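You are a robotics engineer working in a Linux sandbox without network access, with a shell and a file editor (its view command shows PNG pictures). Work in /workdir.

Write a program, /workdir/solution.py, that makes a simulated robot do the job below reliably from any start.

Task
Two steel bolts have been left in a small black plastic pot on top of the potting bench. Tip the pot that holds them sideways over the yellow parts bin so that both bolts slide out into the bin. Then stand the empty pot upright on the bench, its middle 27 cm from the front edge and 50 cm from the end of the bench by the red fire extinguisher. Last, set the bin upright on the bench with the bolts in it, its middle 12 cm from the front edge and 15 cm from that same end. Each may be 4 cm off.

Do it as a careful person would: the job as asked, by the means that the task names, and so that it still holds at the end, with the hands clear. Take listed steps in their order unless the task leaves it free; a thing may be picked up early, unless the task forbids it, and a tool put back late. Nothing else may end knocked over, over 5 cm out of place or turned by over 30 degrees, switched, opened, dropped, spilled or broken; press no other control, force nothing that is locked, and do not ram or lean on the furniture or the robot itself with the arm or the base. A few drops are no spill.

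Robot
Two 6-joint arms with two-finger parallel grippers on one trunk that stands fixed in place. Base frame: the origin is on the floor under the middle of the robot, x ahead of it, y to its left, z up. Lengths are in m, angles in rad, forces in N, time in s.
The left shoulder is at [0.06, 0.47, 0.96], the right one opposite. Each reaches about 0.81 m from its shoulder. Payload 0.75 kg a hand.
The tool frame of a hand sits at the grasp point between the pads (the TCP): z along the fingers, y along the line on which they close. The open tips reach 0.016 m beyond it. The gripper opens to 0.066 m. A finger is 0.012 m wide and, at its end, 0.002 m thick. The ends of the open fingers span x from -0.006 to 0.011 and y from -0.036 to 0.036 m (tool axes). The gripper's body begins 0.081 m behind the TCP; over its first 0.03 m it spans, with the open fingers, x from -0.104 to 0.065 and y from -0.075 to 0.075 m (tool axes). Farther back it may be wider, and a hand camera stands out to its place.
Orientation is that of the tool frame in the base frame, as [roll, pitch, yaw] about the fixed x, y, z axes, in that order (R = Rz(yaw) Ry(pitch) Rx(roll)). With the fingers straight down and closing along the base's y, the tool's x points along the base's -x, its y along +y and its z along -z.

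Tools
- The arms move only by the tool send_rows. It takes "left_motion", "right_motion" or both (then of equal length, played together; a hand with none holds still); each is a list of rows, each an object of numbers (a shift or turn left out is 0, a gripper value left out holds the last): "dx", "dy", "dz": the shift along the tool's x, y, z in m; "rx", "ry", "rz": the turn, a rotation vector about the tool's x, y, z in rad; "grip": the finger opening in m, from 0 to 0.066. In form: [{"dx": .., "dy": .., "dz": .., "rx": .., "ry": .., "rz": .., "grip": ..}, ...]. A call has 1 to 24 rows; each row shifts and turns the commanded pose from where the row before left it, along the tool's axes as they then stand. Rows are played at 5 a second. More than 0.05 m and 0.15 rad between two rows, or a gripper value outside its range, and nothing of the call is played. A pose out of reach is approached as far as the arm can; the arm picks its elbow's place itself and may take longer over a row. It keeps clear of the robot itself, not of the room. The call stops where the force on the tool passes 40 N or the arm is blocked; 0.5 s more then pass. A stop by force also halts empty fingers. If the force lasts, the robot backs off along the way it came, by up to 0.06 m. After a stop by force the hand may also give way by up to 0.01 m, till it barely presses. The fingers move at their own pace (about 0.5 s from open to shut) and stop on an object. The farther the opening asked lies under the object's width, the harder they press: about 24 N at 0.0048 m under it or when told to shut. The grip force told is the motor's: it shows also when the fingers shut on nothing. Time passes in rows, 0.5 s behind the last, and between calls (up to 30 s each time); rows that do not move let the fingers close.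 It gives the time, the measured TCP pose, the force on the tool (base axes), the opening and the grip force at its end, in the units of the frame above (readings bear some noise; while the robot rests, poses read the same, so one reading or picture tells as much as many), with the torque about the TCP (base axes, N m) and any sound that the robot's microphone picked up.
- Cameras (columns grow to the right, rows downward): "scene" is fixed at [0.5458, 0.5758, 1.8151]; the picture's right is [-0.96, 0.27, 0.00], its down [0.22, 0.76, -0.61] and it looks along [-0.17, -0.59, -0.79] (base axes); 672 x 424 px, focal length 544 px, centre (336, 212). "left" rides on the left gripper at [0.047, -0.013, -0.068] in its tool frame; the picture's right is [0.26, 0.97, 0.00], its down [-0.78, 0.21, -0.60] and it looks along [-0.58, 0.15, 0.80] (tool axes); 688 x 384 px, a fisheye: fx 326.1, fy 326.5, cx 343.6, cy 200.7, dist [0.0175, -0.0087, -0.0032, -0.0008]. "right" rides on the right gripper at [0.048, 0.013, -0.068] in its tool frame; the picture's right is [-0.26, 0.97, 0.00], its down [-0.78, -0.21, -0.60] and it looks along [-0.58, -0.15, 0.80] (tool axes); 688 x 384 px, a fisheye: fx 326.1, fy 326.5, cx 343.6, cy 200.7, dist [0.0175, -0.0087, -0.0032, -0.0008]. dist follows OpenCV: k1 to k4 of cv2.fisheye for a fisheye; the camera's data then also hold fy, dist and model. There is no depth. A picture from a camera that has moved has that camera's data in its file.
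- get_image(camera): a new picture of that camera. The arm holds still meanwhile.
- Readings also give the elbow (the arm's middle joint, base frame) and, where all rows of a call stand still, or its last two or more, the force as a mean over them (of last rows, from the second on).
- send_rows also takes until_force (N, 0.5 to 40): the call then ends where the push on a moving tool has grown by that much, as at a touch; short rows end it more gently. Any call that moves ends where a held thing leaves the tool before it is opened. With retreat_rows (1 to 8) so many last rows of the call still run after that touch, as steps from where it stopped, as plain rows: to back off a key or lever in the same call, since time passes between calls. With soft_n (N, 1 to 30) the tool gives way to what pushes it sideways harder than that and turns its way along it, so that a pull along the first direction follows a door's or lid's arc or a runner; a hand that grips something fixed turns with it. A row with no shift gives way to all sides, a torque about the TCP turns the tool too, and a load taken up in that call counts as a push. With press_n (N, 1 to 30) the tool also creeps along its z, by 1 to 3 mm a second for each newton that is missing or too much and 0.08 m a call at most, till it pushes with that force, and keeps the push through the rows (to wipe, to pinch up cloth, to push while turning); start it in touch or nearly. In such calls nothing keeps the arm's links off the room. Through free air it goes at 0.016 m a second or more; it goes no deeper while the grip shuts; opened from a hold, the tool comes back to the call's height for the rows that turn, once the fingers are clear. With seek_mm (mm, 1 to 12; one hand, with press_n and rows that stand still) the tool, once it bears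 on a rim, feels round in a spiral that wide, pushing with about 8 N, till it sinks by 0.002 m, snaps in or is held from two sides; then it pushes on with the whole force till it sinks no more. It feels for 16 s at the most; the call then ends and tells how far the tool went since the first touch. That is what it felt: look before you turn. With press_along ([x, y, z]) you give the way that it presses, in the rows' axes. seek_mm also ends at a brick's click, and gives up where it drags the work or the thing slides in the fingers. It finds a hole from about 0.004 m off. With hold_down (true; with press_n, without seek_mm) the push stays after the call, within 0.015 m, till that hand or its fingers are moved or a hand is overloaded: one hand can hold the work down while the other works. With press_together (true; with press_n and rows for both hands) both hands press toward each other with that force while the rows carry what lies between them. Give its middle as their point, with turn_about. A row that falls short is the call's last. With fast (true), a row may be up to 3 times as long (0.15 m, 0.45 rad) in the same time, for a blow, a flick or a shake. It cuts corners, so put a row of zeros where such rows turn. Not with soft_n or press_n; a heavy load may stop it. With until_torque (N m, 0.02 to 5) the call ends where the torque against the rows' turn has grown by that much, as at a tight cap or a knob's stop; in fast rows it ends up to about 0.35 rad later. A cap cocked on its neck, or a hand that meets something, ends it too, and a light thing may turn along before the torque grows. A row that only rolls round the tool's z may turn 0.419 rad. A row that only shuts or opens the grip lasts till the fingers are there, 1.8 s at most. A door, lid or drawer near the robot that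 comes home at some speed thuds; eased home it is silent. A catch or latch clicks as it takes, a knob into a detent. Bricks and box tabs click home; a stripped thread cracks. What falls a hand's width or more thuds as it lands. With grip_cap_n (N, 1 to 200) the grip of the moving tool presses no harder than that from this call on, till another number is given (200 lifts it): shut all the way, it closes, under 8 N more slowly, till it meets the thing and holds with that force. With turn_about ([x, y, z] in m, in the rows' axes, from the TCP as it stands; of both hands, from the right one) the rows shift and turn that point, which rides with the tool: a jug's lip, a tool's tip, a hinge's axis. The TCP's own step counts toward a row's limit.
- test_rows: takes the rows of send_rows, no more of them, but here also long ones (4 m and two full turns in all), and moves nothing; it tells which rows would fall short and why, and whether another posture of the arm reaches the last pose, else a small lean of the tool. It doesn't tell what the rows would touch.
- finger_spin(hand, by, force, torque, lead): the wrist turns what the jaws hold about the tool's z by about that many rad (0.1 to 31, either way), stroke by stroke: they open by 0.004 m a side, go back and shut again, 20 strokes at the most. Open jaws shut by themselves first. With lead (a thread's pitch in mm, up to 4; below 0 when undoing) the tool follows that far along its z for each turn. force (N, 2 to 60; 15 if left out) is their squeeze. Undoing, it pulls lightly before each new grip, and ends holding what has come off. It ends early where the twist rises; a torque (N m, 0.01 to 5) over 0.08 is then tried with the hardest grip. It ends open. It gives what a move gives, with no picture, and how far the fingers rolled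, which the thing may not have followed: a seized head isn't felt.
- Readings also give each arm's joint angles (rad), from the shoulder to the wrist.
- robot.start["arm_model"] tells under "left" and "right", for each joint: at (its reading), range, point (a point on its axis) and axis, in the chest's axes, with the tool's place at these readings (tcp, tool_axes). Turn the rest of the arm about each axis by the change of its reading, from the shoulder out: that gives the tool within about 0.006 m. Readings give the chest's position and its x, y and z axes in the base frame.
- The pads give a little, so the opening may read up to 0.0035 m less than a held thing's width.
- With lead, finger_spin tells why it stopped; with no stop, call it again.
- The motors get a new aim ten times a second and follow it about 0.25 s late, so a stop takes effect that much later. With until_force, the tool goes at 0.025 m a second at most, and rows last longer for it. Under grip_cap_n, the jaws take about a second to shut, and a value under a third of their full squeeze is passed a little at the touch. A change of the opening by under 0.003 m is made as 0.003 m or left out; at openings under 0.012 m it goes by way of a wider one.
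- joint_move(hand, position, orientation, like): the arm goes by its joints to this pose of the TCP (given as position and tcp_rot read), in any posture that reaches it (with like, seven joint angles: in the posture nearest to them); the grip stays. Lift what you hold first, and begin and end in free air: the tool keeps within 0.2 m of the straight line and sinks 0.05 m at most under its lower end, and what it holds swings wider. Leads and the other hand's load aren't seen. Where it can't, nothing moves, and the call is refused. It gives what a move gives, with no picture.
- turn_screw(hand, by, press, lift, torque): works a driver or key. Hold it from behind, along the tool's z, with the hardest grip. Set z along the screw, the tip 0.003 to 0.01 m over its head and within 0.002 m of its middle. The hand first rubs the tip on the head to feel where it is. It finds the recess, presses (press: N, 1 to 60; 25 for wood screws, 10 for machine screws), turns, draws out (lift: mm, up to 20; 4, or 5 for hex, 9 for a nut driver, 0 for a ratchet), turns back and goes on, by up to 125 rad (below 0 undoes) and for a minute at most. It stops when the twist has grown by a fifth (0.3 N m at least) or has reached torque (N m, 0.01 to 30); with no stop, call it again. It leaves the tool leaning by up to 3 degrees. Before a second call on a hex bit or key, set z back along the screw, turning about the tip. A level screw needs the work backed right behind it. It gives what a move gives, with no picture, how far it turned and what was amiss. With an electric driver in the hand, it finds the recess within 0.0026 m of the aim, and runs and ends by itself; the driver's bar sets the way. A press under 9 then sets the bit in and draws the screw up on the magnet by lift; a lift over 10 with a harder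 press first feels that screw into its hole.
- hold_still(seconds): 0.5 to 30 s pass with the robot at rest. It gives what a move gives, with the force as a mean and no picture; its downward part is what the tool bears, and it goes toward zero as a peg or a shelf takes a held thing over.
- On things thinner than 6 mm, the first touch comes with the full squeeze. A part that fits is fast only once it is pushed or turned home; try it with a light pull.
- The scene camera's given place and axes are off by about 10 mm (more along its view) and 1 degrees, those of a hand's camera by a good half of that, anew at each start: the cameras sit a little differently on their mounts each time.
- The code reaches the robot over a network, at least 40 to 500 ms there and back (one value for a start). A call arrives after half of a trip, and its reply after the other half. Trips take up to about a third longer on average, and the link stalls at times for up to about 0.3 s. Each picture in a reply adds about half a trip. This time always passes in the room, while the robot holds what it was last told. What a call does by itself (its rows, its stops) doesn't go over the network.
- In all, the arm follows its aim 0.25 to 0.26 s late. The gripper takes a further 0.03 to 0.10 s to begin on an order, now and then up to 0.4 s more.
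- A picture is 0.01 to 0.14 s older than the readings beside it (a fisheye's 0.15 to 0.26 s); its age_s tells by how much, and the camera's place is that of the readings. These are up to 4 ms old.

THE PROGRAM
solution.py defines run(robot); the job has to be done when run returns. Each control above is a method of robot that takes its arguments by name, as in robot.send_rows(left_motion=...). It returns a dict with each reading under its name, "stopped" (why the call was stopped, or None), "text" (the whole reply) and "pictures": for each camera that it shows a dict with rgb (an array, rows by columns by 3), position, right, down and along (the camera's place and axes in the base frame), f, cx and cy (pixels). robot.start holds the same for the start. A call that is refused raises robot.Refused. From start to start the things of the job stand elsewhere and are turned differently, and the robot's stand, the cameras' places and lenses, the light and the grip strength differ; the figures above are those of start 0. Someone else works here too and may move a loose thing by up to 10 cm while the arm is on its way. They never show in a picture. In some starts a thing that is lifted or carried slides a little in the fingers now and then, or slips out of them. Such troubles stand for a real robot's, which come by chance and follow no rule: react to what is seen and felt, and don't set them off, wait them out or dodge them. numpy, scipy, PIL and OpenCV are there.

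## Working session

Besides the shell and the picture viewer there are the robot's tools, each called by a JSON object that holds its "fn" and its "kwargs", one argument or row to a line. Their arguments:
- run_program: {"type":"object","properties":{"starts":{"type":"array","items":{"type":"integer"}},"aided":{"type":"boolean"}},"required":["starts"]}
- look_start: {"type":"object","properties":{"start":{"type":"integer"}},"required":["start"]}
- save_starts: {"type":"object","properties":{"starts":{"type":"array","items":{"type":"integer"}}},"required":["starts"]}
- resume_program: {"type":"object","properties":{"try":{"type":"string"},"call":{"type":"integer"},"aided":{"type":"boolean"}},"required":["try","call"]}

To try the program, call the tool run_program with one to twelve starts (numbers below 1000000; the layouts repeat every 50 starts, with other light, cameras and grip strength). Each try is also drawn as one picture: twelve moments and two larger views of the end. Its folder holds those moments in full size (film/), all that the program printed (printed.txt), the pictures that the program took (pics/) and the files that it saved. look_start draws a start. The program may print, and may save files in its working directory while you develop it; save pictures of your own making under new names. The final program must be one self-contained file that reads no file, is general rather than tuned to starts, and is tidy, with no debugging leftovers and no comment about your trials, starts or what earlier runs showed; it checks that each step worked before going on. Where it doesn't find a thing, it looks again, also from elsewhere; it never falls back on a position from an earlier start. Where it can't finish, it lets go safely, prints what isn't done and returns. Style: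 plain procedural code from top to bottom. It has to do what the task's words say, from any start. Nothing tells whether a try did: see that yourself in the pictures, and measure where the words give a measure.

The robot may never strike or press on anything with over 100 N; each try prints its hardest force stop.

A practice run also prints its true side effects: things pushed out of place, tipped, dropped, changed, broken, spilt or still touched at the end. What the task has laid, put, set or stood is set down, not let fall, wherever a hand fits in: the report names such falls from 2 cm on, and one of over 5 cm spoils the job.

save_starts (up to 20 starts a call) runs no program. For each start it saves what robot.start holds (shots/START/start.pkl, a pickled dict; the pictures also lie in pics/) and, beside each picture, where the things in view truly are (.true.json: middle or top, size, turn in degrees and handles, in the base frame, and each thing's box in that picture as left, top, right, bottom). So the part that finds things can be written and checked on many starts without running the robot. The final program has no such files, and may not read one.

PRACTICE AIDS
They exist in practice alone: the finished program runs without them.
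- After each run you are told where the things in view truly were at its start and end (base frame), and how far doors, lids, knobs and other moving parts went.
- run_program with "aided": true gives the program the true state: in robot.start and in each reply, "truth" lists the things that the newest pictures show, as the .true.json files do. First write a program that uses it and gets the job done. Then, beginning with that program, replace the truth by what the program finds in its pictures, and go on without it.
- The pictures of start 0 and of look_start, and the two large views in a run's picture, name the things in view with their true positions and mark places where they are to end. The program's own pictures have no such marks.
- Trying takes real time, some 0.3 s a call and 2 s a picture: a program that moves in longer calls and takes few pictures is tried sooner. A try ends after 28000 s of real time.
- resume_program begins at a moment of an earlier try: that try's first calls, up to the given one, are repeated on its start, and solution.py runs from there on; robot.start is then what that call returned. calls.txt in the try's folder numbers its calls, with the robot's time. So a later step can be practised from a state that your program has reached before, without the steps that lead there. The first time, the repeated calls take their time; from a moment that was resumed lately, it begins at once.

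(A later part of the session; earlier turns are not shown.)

View /workdir/runs/018_start28/film.png

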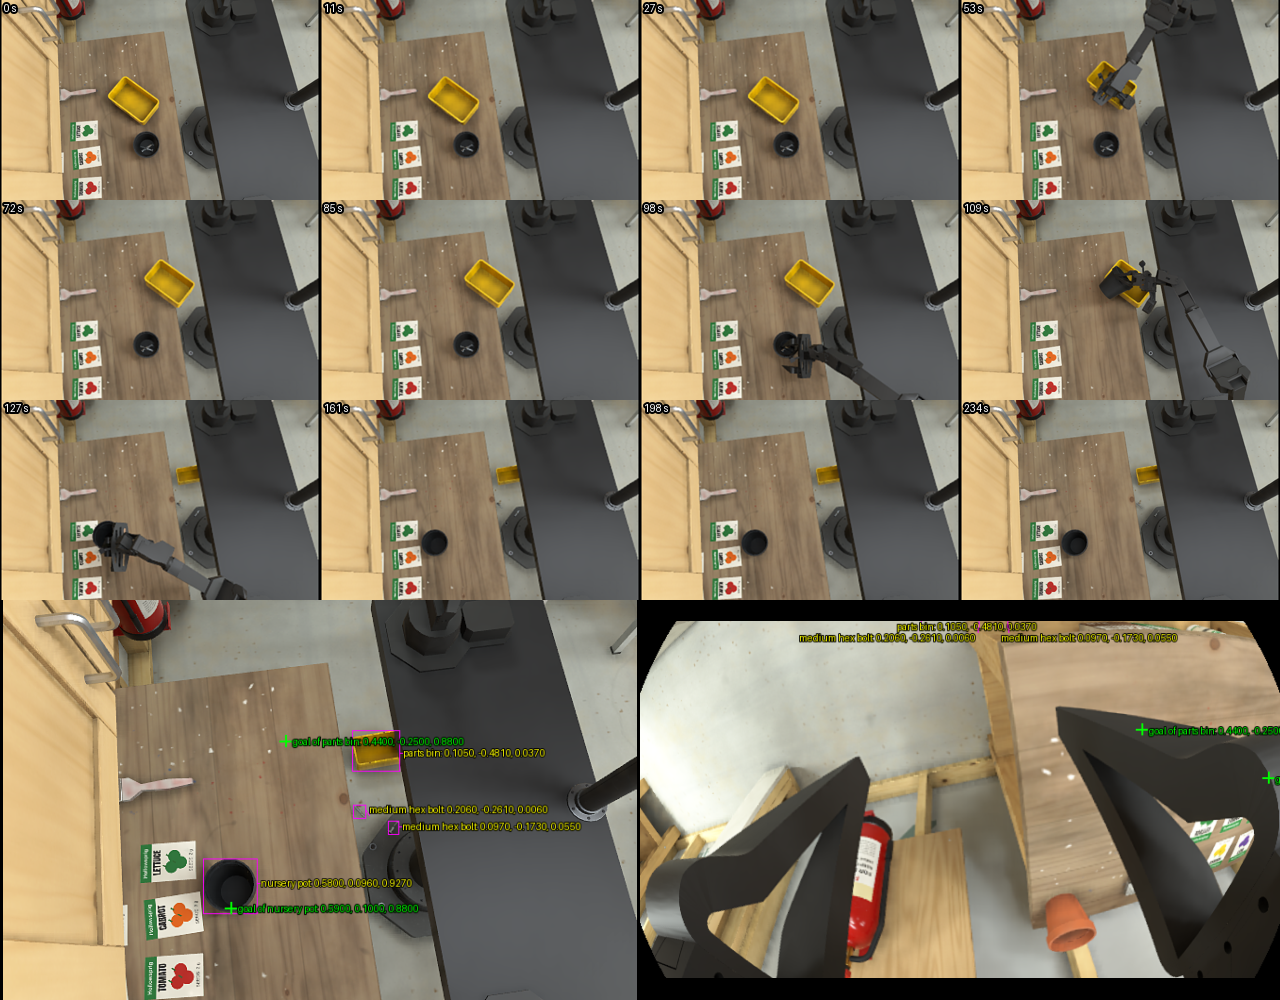

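```bash
cd /workdir/dev; wc -l p*.py; cat p0_head.py
```

```text
  322 p0_head.py
  250 p1_see.py
  175 p2_plan.py
  375 p3_main.py
 1122 total
"""Tip two bolts out of a pot into a parts bin, then stand pot and bin at their places on the bench."""
import itertools

import cv2
import numpy as np
from scipy.optimize import least_squares
from scipy.spatial.transform import Rotation

TIP = "tip both bolts from the pot into the bin"
STAND = "stand the pot at its place"
SET = "set the bin at its place"

# Places, measured from the bench's front edge and from its end by the fire extinguisher.
POT_PLACE = np.array([0.27, 0.50])
BIN_PLACE = np.array([0.12, 0.15])

# The bench, the length of it that is left free for the job, and its colour in a balanced picture.
BENCH_HEIGHT = 0.88
SLAB_THICKNESS = 0.035
FREE_LENGTH = 0.74
WOOD = np.array([160.0, 133.0, 104.0])

# The parts of the base frame's floor plan that are searched for the things and for the bench's corner.
SEARCH_AREA = ((0.25, -0.42), (0.75, 0.55))
CORNER_AREA = ((0.17, -0.53), (0.47, -0.17))

# Outlines are rounded rectangles: half of the straight width, half of the straight length, corner radius.
# Those under the rim come with their depths. The pinch is how far under the rim the wall is gripped.
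POT = {"name": "pot", "height": 0.093, "rim": (0.0, 0.0, 0.050), "taper": 0.10, "pinch": 0.007,
       "body": (((0.0, 0.0, 0.0485), 0.025), ((0.0, 0.0, 0.032), 0.093))}
BIN = {"name": "bin", "height": 0.075, "rim": (0.043, 0.078, 0.0125), "taper": 0.0, "pinch": 0.018,
       "body": (((0.043, 0.078, 0.012), 0.035), ((0.043, 0.078, 0.0115), 0.075))}

# The outline of an open fingertip as its hand's camera sees it, in tool axes.
FINGERTIP = np.array([[0.0110, 0.0384, 0.001], [0.0075, 0.033, 0.016],
                      [-0.0022, 0.033, 0.016], [-0.0049, 0.033, 0.001]])

HANDS = ("left", "right")
OPEN = 0.066
LOOK_HEIGHT = 0.29
HOVER = 0.12
CARRY_HEIGHT = 0.105
BIN_LIFT = 0.025
POUR_LEAD = 0.022
POUR_CLEARANCE = 0.03
HEADROOM = 0.05  # added to an aim near the bin, since the arm can hang well below its aim
UP = np.array([0.0, 0.0, 1.0])
COMPASS = np.radians(np.arange(0, 360, 15))


class Setback(Exception):
    """A step went wrong and has to be begun again."""


class Unfinished(Exception):
    """The job can't be carried on."""


# ---------------------------------------------------------------- geometry

def turn(axis, angle):
    """Rotation matrices about the x, y or z axis."""
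    angle = np.asarray(angle, float)
    i, j = {"x": (1, 2), "y": (2, 0), "z": (0, 1)}[axis]
    matrix = np.zeros(angle.shape + (3, 3))
    matrix[..., 3 - i - j, 3 - i - j] = 1.0
    matrix[..., i, i] = matrix[..., j, j] = np.cos(angle)
    matrix[..., j, i] = np.sin(angle)
    matrix[..., i, j] = -np.sin(angle)
    return matrix


def pose(rotation, position):
    rotation, position = np.asarray(rotation, float), np.asarray(position, float)
    frame = np.zeros(np.broadcast_shapes(rotation.shape[:-2], position.shape[:-1]) + (4, 4))
    frame[..., :3, :3] = rotation
    frame[..., :3, 3] = position
    frame[..., 3, 3] = 1.0
    return frame


def shifted(frame, offset):
    return pose(frame[..., :3, :3], frame[..., :3, 3] + offset)


def raised(frame, height):
    return shifted(frame, np.multiply.outer(height, UP))


def carried(frame, points):
    """Points given in a frame, or in each of many frames, in base coordinates."""
    return points @ np.swapaxes(frame[..., :3, :3], -1, -2) + frame[..., None, :3, 3]


def bearing(vector):
    return np.arctan2(vector[..., 1], vector[..., 0])


def level(angle):
    """Horizontal unit vectors with these bearings."""
    return np.stack([np.cos(angle), np.sin(angle), np.zeros_like(angle)], -1)


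def wrapped(angle):
    return (angle + np.pi) % (2 * np.pi) - np.pi


def outline(size, height):
    """Points round a rounded rectangle, and the outward normal at each."""
    half_width, half_length, radius = size
    normals = level(np.arange(12 if half_length else 48) * np.pi / (6 if half_length else 24))
    points = np.sign(normals.round(6)) * [half_width, half_length, 0.0] + radius * normals
    if half_length:
        for index, count in ((0, 6), (3, 3), (6, 6), (9, 3)):
            along = np.cross(UP, normals[index]) * [half_width, half_length, 0.0]
            steps = np.delete(np.linspace(-1, 1, 2 * count + 1), count)
            points = np.vstack([points, points[index] + np.outer(steps, along)])
            normals = np.vstack([normals, np.tile(normals[index], (len(steps), 1))])
    return points + height * UP, normals


def body_points(shape):
    """Points on a thing, in its own frame, whose origin is the middle of its rim."""
    return np.vstack([outline(size, -depth)[0][::2] for size, depth in ((shape["rim"], 0.0),) + shape["body"]])


def finger_points(opening):
    return np.array([[0.002, side * (opening / 2 + thickness), z] for side in (1, -1)
                     for thickness, z in ((0.002, 0.016), (0.013, -0.01), (0.026, -0.04), (0.04, -0.07))])


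def palm_points():
    """Points on the gripper's rails, its two camera housings and the wrist."""
    boxes = (((-0.025, 0.025), (-0.075, -0.04, 0.04, 0.075), (-0.081, -0.105)),
             ((-0.108, -0.08, -0.05), (-0.023, 0.023), (-0.081, -0.125)),
             ((0.065,), (-0.023, 0.023), (-0.06, -0.085)),
             ((-0.035, 0.035), (-0.035, 0.035), (-0.16, -0.23)))
    return np.array([point for box in boxes for point in itertools.product(*box)])


def side_distance(shape, frame, points):
    """How far points lie outside a standing thing's rim, seen from above."""
    half_width, half_length, radius = shape["rim"]
    beyond = np.abs((points - frame[:3, 3]) @ frame[:3, :2]) - [half_width, half_length]
    return np.linalg.norm(np.maximum(beyond, 0), axis=-1) + np.minimum(beyond.max(-1), 0) - radius


def gap(shape, frame, points):
    """The least distance between points and a standing thing, taken as solid."""
    return np.maximum(side_distance(shape, frame, points), points[..., 2] - frame[2, 3]).min()


def standing(shape, place, yaw):
    return pose(turn("z", yaw), [place[0], place[1], BENCH_HEIGHT + shape["height"]])


# ---------------------------------------------------------------- the arms

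def arm_geometry(start, hand):
    """Link lengths and joint limits of an arm, whose last three axes meet in one point."""
    model = start["arm_model"][hand]
    points, angles = np.array(model["point"]), model["at"]
    sense = np.sign(model["axis"][0][2])
    upper = points[3] - points[1]
    return {"shoulder": points[1] + start["chest position"], "sense": sense,
            "upper": np.linalg.norm(upper),
            "crook": np.arctan2(upper @ level(sense * angles[0]), upper[2]) - angles[1],
            "fore": np.linalg.norm(points[5] - points[3]),
            "palm": np.linalg.norm(model["tcp"] - points[5]),
            "limits": np.delete(model["range"], 2, axis=0)}


def forward(arm, joints):
    """Tool poses for joint angles."""
    q = np.moveaxis(joints, -1, 0)
    swing = turn("z", arm["sense"] * q[0])
    upper = swing @ turn("y", q[1] + arm["crook"])
    fore = swing @ turn("y", q[1] + q[2])
    tool = fore @ turn("z", arm["sense"] * q[3]) @ turn("y", q[4]) @ turn("z", arm["sense"] * q[5])
    return pose(tool, arm["shoulder"] + arm["upper"] * upper[..., 2] + arm["fore"] * fore[..., 2]
                + arm["palm"] * tool[..., 2])


def inverse(arm, frames):
    """Joint angles for tool poses, with the elbow up and the wrist unflipped, and the reach left over."""
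    a, b = arm["upper"], arm["fore"]
    wrist = frames[..., :3, 3] - arm["palm"] * frames[..., :3, 2] - arm["shoulder"]
    span = np.linalg.norm(wrist, axis=-1)
    line = np.arccos(wrist[..., 2] / span)
    upper = line - np.arccos(np.clip((a * a + span * span - b * b) / (2 * a * span), -1, 1)) - arm["crook"]
    fore = line + np.arccos(np.clip((b * b + span * span - a * a) / (2 * b * span), -1, 1))
    rest = np.swapaxes(turn("z", bearing(wrist)) @ turn("y", fore), -1, -2) @ frames[..., :3, :3]
    joints = [arm["sense"] * bearing(wrist), upper, fore - upper,
              arm["sense"] * np.arctan2(rest[..., 1, 2], rest[..., 0, 2]),
              np.arccos(np.clip(rest[..., 2, 2], -1, 1)),
              arm["sense"] * np.arctan2(rest[..., 2, 1], -rest[..., 2, 0])]
    return np.stack(joints, -1), a + b - span


def ease(arm, path):
    """How well an arm can follow poses: its distance (rad) from joint ends, a straight wrist and full stretch."""
    joints, spare = inverse(arm, path)
    joints = np.unwrap(joints, axis=0)
    ends = np.minimum(joints - arm["limits"][:, 0], arm["limits"][:, 1] - joints).min()
    return min(ends, joints[:, 4].min() - 0.15, 15 * spare.min())


def drawn_in(arm, frames):
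    """Tool poses, shifted level toward the shoulder where they would stretch the arm too far."""
    wrist = frames[..., :3, 3] - arm["palm"] * frames[..., :3, 2] - arm["shoulder"]
    reach = np.sqrt(np.maximum((arm["upper"] + arm["fore"] - 0.011) ** 2 - wrist[..., 2] ** 2, 0))
    excess = np.maximum(np.linalg.norm(wrist[..., :2], axis=-1) - reach, 0)
    return shifted(frames, -excess[..., None] * level(bearing(wrist)))


def feasible(arm, path):
    """The nearest path that keeps within the arm's reach and short of its joints' ends."""
    joints = np.unwrap(inverse(arm, drawn_in(arm, path))[0], axis=0)
    return forward(arm, np.clip(joints, arm["limits"][:, 0] + 0.04, arm["limits"][:, 1] - 0.04))


def joint_path(arm, begin, end, count=40):
    """Tool poses on the way between two poses when all joints turn evenly."""
    return forward(arm, np.linspace(*inverse(arm, drawn_in(arm, np.stack([begin, end])))[0], count))


# ---------------------------------------------------------------- moving

def measured(job, hand):
    reading = job["reading"]
    return pose(Rotation.from_euler("xyz", reading[hand + "_tcp_rot"]).as_matrix(), reading[hand + "_position"])


def resampled(path, stride, twist):
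    """Evenly paced poses along a path, at most a stride (m) and a twist (rad) apart."""
    turns = Rotation.from_matrix(np.swapaxes(path[:-1, :3, :3], 1, 2) @ path[1:, :3, :3])
    shifts = np.diff(path[:, :3, 3], axis=0)
    rows = np.maximum(np.linalg.norm(shifts, axis=1) / stride, turns.magnitude() / twist) + 1e-6
    marks = np.concatenate([[0.0], np.cumsum(rows)])
    at = np.interp(np.linspace(0, marks[-1], int(np.ceil(marks[-1])) + 1), marks, np.arange(len(path)))
    index = np.minimum(at.astype(int), len(path) - 2)
    part = (at - index)[:, None]
    return pose(path[index, :3, :3] @ Rotation.from_rotvec(part * turns.as_rotvec()[index]).as_matrix(),
                path[index, :3, 3] + part * shifts[index])


def follow(job, hand, path, stride=0.04, twist=0.13, grip=None):
    """Lead the commanded pose along a path."""
    path = np.concatenate([job["aim"][hand][None], np.reshape(path, (-1, 4, 4))])
    path[1:] = feasible(job["arms"][hand], path)[1:]
    path = resampled(path, stride, twist)
    steps = np.linalg.inv(path[:-1]) @ path[1:]
    values = np.hstack([steps[:, :3, 3], Rotation.from_matrix(steps[:, :3, :3]).as_rotvec()])
    rows = [dict(zip(("dx", "dy", "dz", "rx", "ry", "rz"), row)) for row in values.tolist()]
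    if grip is not None:
        rows[0]["grip"] = grip
    for first in range(0, len(rows), 24):
        reply = job["reading"] = job["robot"].send_rows(**{hand + "_motion": rows[first:first + 24]})
        if reply["stopped"] or "out of reach" in reply["text"]:
            job["aim"][hand] = measured(job, hand)
            raise Setback(reply["stopped"] or f"the {hand} arm fell short of its path")
    job["aim"][hand] = path[-1]
    if job["load"] and job["load"]["hand"] == hand and not pinching(job, hand):
        raise Setback(f"the {job['load']['shape']['name']} has slipped from the fingers")


def pinching(job, hand):
    return 0.001 < job["reading"][hand + "_gripper_width"] < 0.025


def set_grip(job, hand, opening):
    follow(job, hand, job["aim"][hand], grip=opening)


def rise(job, hand, height, **options):
    """Draw the hand straight up to a height above the bench, unless it is there already."""
    lack = BENCH_HEIGHT + height - job["aim"][hand][2, 3]
    if lack > 0.001:
        follow(job, hand, raised(job["aim"][hand], lack), **options)


def travel(job, hand, target):
    """Take the open hand to a pose above the things, without dipping on the way."""
    rise(job, hand, 0.17)
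    path = joint_path(job["arms"][hand], job["aim"][hand], target)
    path[:, 2, 3] = np.maximum(path[:, 2, 3], min(path[0, 2, 3], target[2, 3]))
    follow(job, hand, path[1:], grip=OPEN)


def park(job, hands):
    """Take hands to their resting poses in front of the shoulders, out of the cameras' and each other's way.

    Rows are relative, so a hand that doesn't arrive is sent there by its joints, which resets its commanded pose.
    """
    for hand in hands:
        home = pose(turn("y", np.pi), job["arms"][hand]["shoulder"] + [0.24, 0.0, 0.2])
        if np.abs(job["aim"][hand] - home).max() > 0.03:
            travel(job, hand, home)
            miss = np.abs(measured(job, hand) - home)
            if miss[:3, 3].max() > 0.02 or miss[:3, :3].max() > 0.06:
                job["reading"] = job["robot"].joint_move(hand=hand, position=home[:3, 3].tolist(),
                                                         orientation=[np.pi, 0.0, np.pi],
                                                         like=job["reading"][hand + "_joint angles"])


def call_up(job, hand, target):
    park(job, [other for other in HANDS if other != hand])
    travel(job, hand, target)


def home_in(job, hand, target, tolerance, rounds=2):
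    """Make up for the arm's sag and friction by aiming past the target. Gives the aim's offset from the target."""
    target = drawn_in(job["arms"][hand], target)
    for _ in range(rounds):
        miss = target[:3, 3] - measured(job, hand)[:3, 3]
        aim = shifted(job["aim"][hand], miss)
        if np.linalg.norm(miss) < tolerance or np.linalg.norm(aim[:3, 3] - target[:3, 3]) > 0.05:
            break
        follow(job, hand, aim, stride=0.01)
    return job["aim"][hand][:3, 3] - target[:3, 3]
```

```bash
cd /workdir/dev; cat p1_see.py
```

```text
# ---------------------------------------------------------------- seeing

def project(picture, points):
    """Pixel columns and rows of points in a picture."""
    rays = points - picture["position"]
    x, y, z = (rays @ picture[axis] for axis in ("right", "down", "along"))
    if picture.get("model") == "fisheye":
        aside = np.maximum(np.hypot(x, y), 1e-9)
        angle = np.minimum(np.arctan2(aside, z), 1.5)
        scale = angle * (1 + sum(k * angle ** (2 * n + 2) for n, k in enumerate(picture["dist"]))) / aside
    else:
        scale = 1 / np.maximum(z, 1e-6)
    return picture["cx"] + picture["f"] * scale * x, picture["cy"] + picture.get("fy", picture["f"]) * scale * y


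def sample(picture, layer, points):
    """Values of an image layer at points; not a number where a point is out of view."""
    columns, rows = project(picture, points)
    height, width = layer.shape[:2]
    seen = (columns > 1) & (columns < width - 2) & (rows > 1) & (rows < height - 2)
    if picture.get("model") == "fisheye":
        seen &= np.hypot(columns - picture["cx"], rows - picture["cy"]) < 1.04 * picture["f"]
    flat = [np.float32(np.where(seen, axis, 0)).reshape(-1, axis.shape[-1]) for axis in (columns, rows)]
    values = np.concatenate([cv2.remap(layer, flat[0][i:i + 30000], flat[1][i:i + 30000], cv2.INTER_LINEAR)
                             for i in range(0, len(flat[0]), 30000)]).reshape(seen.shape + layer.shape[2:])
    values[~seen] = np.nan
    return values


def ramp(values, low, high):
    return np.float32(np.clip((values - low) / (high - low), 0, 1))


def bench_colour(picture, rgb):
    """The colour of the bare bench top in a picture: the commonest of the warm, lit colours there, yellow aside."""
    x, y = np.meshgrid(np.arange(0.3, 0.7, 0.008), np.arange(-0.35, 0.5, 0.008))
    top = sample(picture, rgb, np.stack([x, y, np.full_like(x, BENCH_HEIGHT)], -1)).reshape(-1, 3)
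    top = top[(top[:, 0] > top[:, 2] + 3) & (top[:, 2] > 0.45 * top[:, 1])]
    if len(top) < 20:
        return WOOD
    top = top[top[:, 0] > 0.6 * np.percentile(top[:, 0], 80)]
    warmth = 1 - top[:, 2] / top[:, 0]
    return np.median(top[warmth > np.percentile(warmth, 65) - 0.07], axis=0)


def colour_layers(picture):
    """The picture, balanced by the bench's colour, and how much each pixel looks like the pot and like the bin."""
    rgb = cv2.GaussianBlur(np.float32(picture["rgb"]), (0, 0), 0.7)
    rgb = np.float32(rgb * WOOD / bench_colour(picture, rgb))
    red, green, blue = np.moveaxis(rgb, -1, 0)
    return {"rgb": rgb, "pot": ramp(red + 0.5 * (red - blue), 128, 64) * ramp((blue - red) / (blue + 20), 0.42, 0.28),
            "bin": ramp((np.minimum(red, green) - blue) / (np.maximum(red, green) + 12), 0.30, 0.47)}


def camera_pose(picture):
    return pose(np.stack([picture[axis] for axis in ("right", "down", "along")], 1), picture["position"])


def mounting_error(picture):
    """How clearly the open fingertips show, and how far they say the camera sits from its given place (tool axes)."""
    tool = picture["tool"]
    light = np.log(cv2.GaussianBlur(np.float32(picture["rgb"]).max(axis=-1), (0, 0), 1.0) + 10)
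    edge = np.vstack([np.linspace(a, b, 6, endpoint=False) for a, b in zip(FINGERTIP, FINGERTIP[1:])])
    rings = [np.vstack([edge + step, (edge + step) * [1, -1, 1]]) for step in np.outer([1, -1], [0.001, -0.001, 0])]
    shifts = np.array(list(itertools.product(np.linspace(-0.016, 0.016, 33), repeat=3)))
    outside, inside = (sample(picture, light, carried(tool, ring) - (shifts @ tool[:3, :3].T)[:, None])
                       for ring in rings)
    scores = np.nan_to_num(np.clip(outside - inside, -0.6, 0.6)).mean(-1)
    return scores.max(), shifts[scores >= scores.max() - 0.018].mean(0)


def snap(job, camera):
    """A new picture with its colour layers. A hand's camera is placed by the clearest sight of its fingertips."""
    picture = dict(job["robot"].get_image(camera=camera)["pictures"][camera])
    if camera in HANDS:
        picture["tool"] = camera_pose(picture) @ np.linalg.inv(job["lens"][camera])
        if job["mount"][camera][0] < 0.55 and job["reading"][camera + "_gripper_width"] > OPEN - 0.002:
            job["mount"][camera] = max(job["mount"][camera], mounting_error(picture), key=lambda error: error[0])
        picture["position"] = picture["position"] + picture["tool"][:3, :3] @ job["mount"][camera][1]
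    picture.update(colour_layers(picture))
    return picture


def silhouette(shape, frames, eye):
    """A thing's outline as seen from an eye, laid into the plane of its rim: points and normals in its frame."""
    points, normals = outline(shape["rim"], 0.0)
    eye = (eye - frames[..., :3, 3])[..., None, :] @ frames[..., :3, :3]
    for size, depth in shape["body"]:
        ring = eye + (outline(size, -depth)[0] - eye) * eye[..., 2:] / (eye[..., 2:] + depth)
        points = np.where(((ring - points) * normals).sum(-1, keepdims=True) > 0, ring, points)
    return points, normals


def match(picture, shape, frames, margin=0.005):
    """How well a thing fits the picture in each of these poses, from -1 to 1."""
    points, normals = silhouette(shape, frames, picture["position"])
    inside, outside, core = (sample(picture, picture[shape["name"]], carried(frames, ring))
                             for ring in (points - margin * normals, points + margin * normals, 0.6 * points))
    belied = 1 - np.stack([inside, core])
    if shape is BIN:
        belied = belied * (1 - np.stack([sample(picture, picture["pot"], carried(frames, ring))
                                         for ring in (points - margin * normals, 0.6 * points)]))
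    return np.nan_to_num(inside * (1 - outside)).mean(-1) - np.nan_to_num(belied).mean(-1).mean(0)


def edge_points(picture, shape, frame, reach):
    """The thing's edges in the picture within reach of its outline: their indices and their places."""
    points, normals = silhouette(shape, frame, picture["position"])
    steps = np.linspace(-1.5 * reach, 1.5 * reach, 37)
    lines = points[:, None] + steps[:, None] * normals[:, None]
    profile = sample(picture, picture[shape["name"]], carried(frame, lines.reshape(-1, 3)).reshape(lines.shape))
    sums = np.cumsum(np.pad(profile, ((0, 0), (1, 0))), axis=1)
    inner, outer = (sums[:, 6:31] - sums[:, :25]) / 6, (sums[:, 13:] - sums[:, 7:32]) / 6
    drop = np.nan_to_num(inner - outer)
    best = np.argmax(drop * (1 - 0.3 * np.abs(steps[6:31]) / reach), axis=1)
    places = points + steps[6 + best, None] * normals
    good = drop[np.arange(len(best)), best] > 0.4
    if shape is BIN:
        good &= np.nan_to_num(sample(picture, picture["pot"], carried(frame, places + 0.003 * normals))) < 0.7
    return np.flatnonzero(good), carried(frame, places[good])


def varied(frame, change):
    """A pose shifted by change[:3] and turned by change[3:], both in its own axes."""
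    return frame @ pose(Rotation.from_rotvec(change[3:]).as_matrix(), change[:3])


def edge_misfit(shape, frame, eye, index, places):
    points, normals = silhouette(shape, frame, eye)
    local = (np.vstack([eye, places]) - frame[:3, 3]) @ frame[:3, :3]
    rays = local[1:] - local[0]
    hits = local[0] - rays * local[0, 2] / np.minimum(rays[:, 2:], -1e-6)
    return ((hits - points[index]) * normals[index]).sum(1)


def fit(picture, shape, guess, leeway, reaches=(0.012, 0.008, 0.005, 0.005)):
    """Fit a thing's pose to its edges, within a leeway of shifts and turns. Also gives the share of edge found."""
    eye = picture["position"]
    noise = max(0.0006, 0.0012 * np.linalg.norm(guess[:3, 3] - eye))
    change = np.zeros(6)
    for reach in reaches:
        index, places = edge_points(picture, shape, varied(guess, change * leeway), reach)
        if len(index) < 8:
            return guess, 0.0

        def misfit(trial):
            errors = edge_misfit(shape, varied(guess, trial * leeway), eye, index, places) / noise
            return np.concatenate([np.sign(errors) * np.sqrt(2 * np.log1p(errors ** 2 / 2)), trial])

        change = least_squares(misfit, change, diff_step=1e-3, max_nfev=20).x
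    frame = varied(guess, change * leeway)
    agreeing = np.abs(edge_misfit(shape, frame, eye, index, places)) < 2.5 * noise
    return frame, agreeing.sum() / len(outline(shape["rim"], 0.0)[0])


def refine(picture, shape, guess):
    """An upright thing's pose fitted to the picture from a guess, and how well it agrees, up to 1."""
    height, lean = (0.008, 0.04) if picture.get("model") == "fisheye" else (0.0, 0.0)
    frame, share = fit(picture, shape, guess, np.array([0.02, 0.02, height, lean, lean, 0.0 if shape is POT else 0.2]))
    return frame, min(share, 0.1 + match(picture, shape, frame))


def detect(picture, shape, low, high, drops=(0.0,)):
    """Search between two corners for an upright thing on the bench, which may seem lower by one of the drops."""
    step = 0.006 if shape is POT else 0.009
    x, y = np.meshgrid(np.arange(low[0], high[0], step), np.arange(low[1], high[1], step))
    yaws = np.radians([0] if shape is POT else np.arange(0, 180, 7.5))
    core = 0.45 * outline(shape["rim"], 0.0)[0][::4]
    results = [(None, 0.0)]
    for drop in drops:
        middles = np.stack([x, y, np.full_like(x, BENCH_HEIGHT + shape["height"] - drop)], -1).reshape(-1, 3)
        filled = np.nan_to_num(sample(picture, picture[shape["name"]], middles[:, None] + core)).mean(1)
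        frames = pose(turn("z", yaws)[:, None], middles[filled > (0.6 if shape is POT else 0.2)]).reshape(-1, 4, 4)
        if len(frames):
            results.append(refine(picture, shape, frames[np.argmax(match(picture, shape, frames))]))
    return max(results, key=lambda result: result[1])


def find_again(picture, shape, old):
    """A thing's pose at or near where it was last seen, and how well it agrees with the picture."""
    drop = BENCH_HEIGHT + shape["height"] - old[2, 3]
    return max(refine(picture, shape, old), detect(picture, shape, old[:2, 3] - 0.05, old[:2, 3] + 0.05, [drop]),
               key=lambda result: result[1])


def find_corner(picture, low, high):
    """Search between two places for the bench's front right corner. Gives it, and the share of its edges seen."""
    tint = np.diff(np.log((picture["rgb"] + 8) / (WOOD + 8)), axis=-1)
    top = ramp(np.linalg.norm(tint, axis=-1), 0.2, 0.08) * (1 - picture["pot"])
    x, y = np.meshgrid(np.arange(low[0], high[0], 0.004), np.arange(low[1], high[1], 0.004))
    corners = np.stack([x, y, np.full_like(x, BENCH_HEIGHT)], -1).reshape(-1, 3)
    frames = pose(turn("z", np.radians(np.arange(-6, 7, 2)))[:, None], corners).reshape(-1, 4, 4)
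    scores = []
    for axis, across in enumerate(np.eye(3)[:2]):
        edge = carried(frames, np.outer(np.linspace(0.012, 0.13, 12), np.eye(3)[1 - axis]))
        # From outside, the boundary that shows is the lower edge of the slab.
        edge[..., 2] -= SLAB_THICKNESS * (picture["position"][axis] < edge[..., axis])
        inside, outside = (sample(picture, top, edge + side * 0.005 * across) for side in (1, -1))
        scores.append(np.nan_to_num(inside * (1 - outside)).mean(-1))
    scores = np.sqrt(np.maximum(scores[0] * scores[1], 0))
    places = frames[:, :2, 3]
    best = (scores >= 0.9 * scores.max()) & (np.linalg.norm(places - places[np.argmax(scores)], axis=1) < 0.015)
    return places[best].mean(0), scores.max()


def find_held_pot(picture, hold):
    """Where the pot sits in the fingers, which it may have swung or slid in. Gives the hold and the share seen."""
    expected, grip = picture["tool"] @ np.linalg.inv(hold), hold[:3, 3]
    guesses = []
    for swing, rock, slide in itertools.product(np.radians([-20, -10, 0, 10, 20]), np.radians([-12, 0, 12]),
                                                (0.006, 0.0, -0.006, -0.012)):
        rotation = turn("y", swing) @ turn("x", rock)
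        guesses.append(expected @ pose(rotation, grip - rotation @ (grip - slide * UP)))
    best = np.argsort(-match(picture, POT, np.array(guesses)))[:5]
    leeway = np.array([0.004, 0.006, 0.006, 0.1, 0.1, 0.0])
    fits = [fit(picture, POT, guess, leeway) for guess in [expected] + [guesses[index] for index in best]]
    frame, share = max(fits, key=lambda result: result[1] - 0.25 * np.linalg.norm((result[0] - expected)[:3, 2]))
    return np.linalg.inv(frame) @ picture["tool"], share


def stroke(image, middle, half, width, value):
    """Paint a thick line that runs to both sides of its middle."""
    return cv2.line(image, np.int32(np.round(middle - half)), np.int32(np.round(middle + half)), value, width)


def count_bolts(picture, shape, frame):
    """How many bolts, two at most, show from above as pale bars on the floor of the pot or the bin."""
    x, y = np.meshgrid(np.arange(-0.07, 0.07, 0.001), np.arange(-0.105, 0.105, 0.001))
    floor = carried(frame, np.stack([x, y, np.full_like(x, 0.012 - shape["height"])], -1))
    eye = picture["position"]
    mouth = eye + (floor - eye) * (eye[2] - frame[2, 3]) / (eye[2] - floor[..., 2:])
    inside = (side_distance(shape, frame, mouth) < -0.008) & (side_distance(shape, frame, floor) < -0.002)
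    red, _, blue = np.moveaxis(np.nan_to_num(sample(picture, picture["rgb"], floor)), -1, 0)
    pale = blue / WOOD[0]
    if shape is BIN:
        fingers = cv2.dilate(cv2.erode(picture["pot"] * (1 - picture["bin"]), np.ones((9, 9))), np.ones((21, 21)))
        inside &= sample(picture, fingers, floor) < 0.3
        pale = blue / (red + 20)
    steel = inside * ramp(cv2.morphologyEx(np.float32(pale), cv2.MORPH_TOPHAT, np.ones((13, 13))), 0.06, 0.14)
    ways = level(np.arange(12) * np.pi / 12)[:, :2]
    bars = [stroke(np.zeros((45, 45), np.float32), [22, 22], 18 * way, 3, 1.0) for way in ways]
    for count in range(2):
        cover = np.stack([cv2.filter2D(steel, -1, bar / bar.sum()) for bar in bars])
        if cover.max() < 0.42:
            return count
        index, row, column = np.unravel_index(np.argmax(cover), cover.shape)
        stroke(steel, [column, row], 28 * ways[index], 15, 0.0)
    return 2
```

```bash
cd /workdir/dev; cat p2_plan.py
```

```text
# ---------------------------------------------------------------- planning

def pinch(shape, outward, along, slant, slide=0.0):
    """The tool's pose, in a thing's frame, for pinching the wall that faces outward.

    The fingers lean by the slant within the wall's plane and point along (+1 or -1) that wall.
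    """
    half_width, half_length, radius = shape["rim"]
    normal = level(outward)
    tangent = along * np.cross(UP, normal)
    wall_up = np.cos(shape["taper"]) * UP + np.sin(shape["taper"]) * normal
    z = np.sin(slant) * tangent - np.cos(slant) * wall_up
    x = np.cos(slant) * tangent + np.sin(slant) * wall_up
    distance = np.abs(normal) @ [half_width, half_length, 0.0] + radius - 0.002
    return pose(np.stack([x, np.cross(z, x), z], 1), distance * normal + slide * tangent - shape["pinch"] * wall_up)


def room(job, path, opening, things, load=None):
    """The least distance of the hand and its load, along a path, from things and from the far part of the bench."""
    points = np.vstack([finger_points(opening), palm_points()] + ([] if load is None else [load]))
    points = carried(path, points).reshape(-1, 3)
    far = np.maximum(job["corner"][1] + FREE_LENGTH - points[:, 1], points[:, 2] - BENCH_HEIGHT - 0.15).min()
    return min([far + 0.02] + [gap(shape, job[shape["name"]], points) for shape in things])


def merit(arm_ease, clearance):
    """One figure for a plan, below zero where it can't be carried out safely."""
    return min(arm_ease - 0.08, 12 * (clearance - 0.008), 0.3)


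def station_merit(job, hand, shape, frame, hold, lift):
    """The merit of pinching, or letting go of, a thing that stands in this pose.

    Just above the thing the hand moves straight up and down; higher up it may be drawn in.
    """
    arm, other = job["arms"][hand], BIN if shape is POT else POT
    column = raised(frame @ hold, np.linspace(0, lift, 5))
    column[2:] = drawn_in(arm, column[2:])
    palm = carried(column[0], palm_points())
    clearance = min(room(job, column, OPEN, [other]), gap(shape, frame, palm) + 0.01,
                    palm[:, 2].min() - BENCH_HEIGHT)
    return merit(ease(arm, column), clearance)


def lift_needed(job, path, hold):
    """How far each of these tool poses has to be raised for hand and pot to pass just above the bin and the bench."""
    points = carried(path, np.vstack([carried(np.linalg.inv(hold), body_points(POT)), palm_points()]))
    aside = np.maximum(side_distance(BIN, job["bin"], points) - 0.025, 0)
    floor = np.maximum(job["bin"][2, 3] - 1.5 * aside, BENCH_HEIGHT)
    return (floor - points[..., 2]).max(axis=1) + POUR_CLEARANCE


def pot_transit(job, hold, begin, end):
    """Tool poses that carry the pot between two poses clear of the bin, or None if it would tip on the way."""
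    path = joint_path(job["arms"]["left"], begin, end)
    upright = (path @ np.linalg.inv(hold))[:, 2, 2]
    if upright.min() < min(upright[0], upright[-1], 0.8) - 0.1:
        return None
    return raised(path, np.maximum(lift_needed(job, path, hold) + HEADROOM, 0))


def pot_stations(job, place, hold, begin=None):
    """Poses of the pot at a place, turned for various headings of the hand, with their merits, best first.

    With a tool pose to begin from, they have to be reached from it with the pot in hand.
    """
    outward = bearing(place - job["arms"]["left"]["shoulder"][:2])
    options = []
    for offset in np.radians([-50, -40, -30, -20, 20, 30, 40, 50]):
        frame = standing(POT, place, outward + offset - bearing(hold[:3, 2]))
        value = station_merit(job, "left", POT, frame, hold, HOVER + 0.02) - 0.05 * abs(offset)
        if begin is not None and pot_transit(job, hold, begin, raised(frame @ hold, HOVER)) is None:
            value = -1.0
        options.append((value, frame))
    return sorted(options, key=lambda option: -option[0])


def tipping_path(job, hold, lip_bearing, offset, slide, tilts):
    """Tool poses that tip the held pot over the bin, the bearings in which it pours, and its lip's heights.

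    The hand keeps its heading, the lip stays just short of the spot where the bolts are to land, and
    everything passes a little above the bin's rim.
    """
    landing = job["bin"][:3, 3] + slide * job["bin"][:3, 1]
    tipped = turn("y", tilts) @ turn("z", -lip_bearing)
    heading = bearing(landing - job["arms"]["left"]["shoulder"]) + offset
    flow = heading - bearing(tipped @ hold[:3, 2])
    tipped = turn("z", flow) @ tipped
    path = pose(tipped, landing - POUR_LEAD * level(flow) - tipped @ (POT["rim"][2] * level(lip_bearing))) @ hold
    lift = lift_needed(job, path, hold)
    return raised(path, lift), flow, lift


def plan_tipping(job, hold, begin, last_tilt):
    """The best way from a lifted pose over the bin and through the tipping: merit, approach, tipping path."""
    tilts = np.linspace(np.radians(65), last_tilt, 9)
    sliding = np.argmin(np.abs(tilts - np.radians(103)))
    arm, along = job["arms"]["left"], np.sign(hold[1, 2])
    options = []
    for lip, offset, slide in itertools.product(np.radians([145, 160, 175, 190]),
                                                np.radians([-45, -35, -25, 25, 35, 45]), (0.0, -0.025, 0.025)):
        path, flow, lift = tipping_path(job, hold, along * lip, offset, slide, tilts)
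        value = merit(ease(arm, np.concatenate([path, drawn_in(arm, raised(path[::-1], HEADROOM))])), 1.0)
        lengthwise = abs(level(flow[sliding]) @ job["bin"][:3, 1])
        options.append((value + 0.1 * lengthwise - 3 * abs(slide) - 4 * lift[sliding], value, path))
    for _, value, path in sorted(options, key=lambda option: -option[0]):
        approach = pot_transit(job, hold, begin, raised(path[0], HEADROOM)) if value > 0 else None
        if approach is not None:
            return value, approach, path
    return -1.0, None, None


def plan_pot_move(job, place, last_tilt):
    """The best hold for lifting the pot, tipping it if a tilt is given, and standing it at a place.

    Flatter fingers reach farther but hold less squarely, so they are the last resort.
    Gives the merit, the hold and the pose of the pot that goes with it.
    """
    best = (0.0, None, None)
    for (slant, cap), along in itertools.product(((45, 0.3), (55, 0.005)), (-1, 1)):
        hold = pinch(POT, 0.0, along, np.radians(slant))
        for value, frame in pot_stations(job, job["pot"][:2, 3], hold):
            value, tool = min(value, cap), raised(frame @ hold, HOVER)
            if value > best[0] and last_tilt:
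                tipping, _, path = plan_tipping(job, hold, tool, last_tilt)
                value, tool = min(value, tipping), raised(path[0], HEADROOM) if tipping > 0 else tool
            if value > best[0]:
                value = min(value, pot_stations(job, place, hold, tool)[0][0])
            if value > best[0]:
                best = (value, hold, frame)
    return best


def plan_bin_move(job, hand, place):
    """The best hold on the bin for carrying it to a place: merit, hold, the bin's pose there."""
    arm = job["arms"][hand]
    best = (0.0, None, None)
    for wall, along, slant, slide in itertools.product(range(4), (1, -1), np.radians([-15, 0, 15, 25, 35, 45]),
                                                       (0.0, -0.02)):
        hold = pinch(BIN, wall * np.pi / 2, along, slant, slide)
        take = station_merit(job, hand, BIN, job["bin"], hold, 0.06)
        cost = 0.08 * (wall % 2) + 2 * abs(slide) + 0.03 * abs(slant - 0.4)
        if take * (1 - cost / 0.3) <= best[0]:
            continue
        load = carried(np.linalg.inv(hold), body_points(BIN))
        for spin in np.radians([0, -15, 15, -30, 30, -50, 50, -70, 70]):
            frame = standing(BIN, place, bearing(job["bin"][:3, 0]) + spin)
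            path = slide_path(job["bin"], frame, BIN_LIFT) @ hold
            value = min(take, station_merit(job, hand, BIN, frame, hold, 0.06),
                        merit(ease(arm, path), room(job, path, 0.0, [POT], load) + 0.015))
            value *= 1 - (cost + 0.03 * abs(spin)) / 0.3
            if value > best[0]:
                best = (value, hold, frame)
    return best


def slide_path(begin, end, height):
    """Poses of an upright thing on a straight, level way between two poses."""
    part = np.linspace(0, 1, 9)
    spin = wrapped(bearing(end[:3, 0]) - bearing(begin[:3, 0]))
    return raised(pose(turn("z", part * spin) @ begin[:3, :3],
                       begin[:3, 3] + part[:, None] * (end[:3, 3] - begin[:3, 3])), height)


def pot_room(job, place):
    """The gap between the bin and the pot if it stood at a place."""
    return side_distance(BIN, job["bin"], np.append(place, 0.0)) - POT["rim"][2]


def outlook(job, place, last_tilt):
    """The merit of the rest of the job with the bin standing where it does."""
    later = plan_bin_move(dict(job, pot=standing(POT, place, 0.0)), "right", job["corner"] + BIN_PLACE)[0]
    return min(plan_pot_move(job, place, last_tilt)[0], later + 0.05, 5 * pot_room(job, place))
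```

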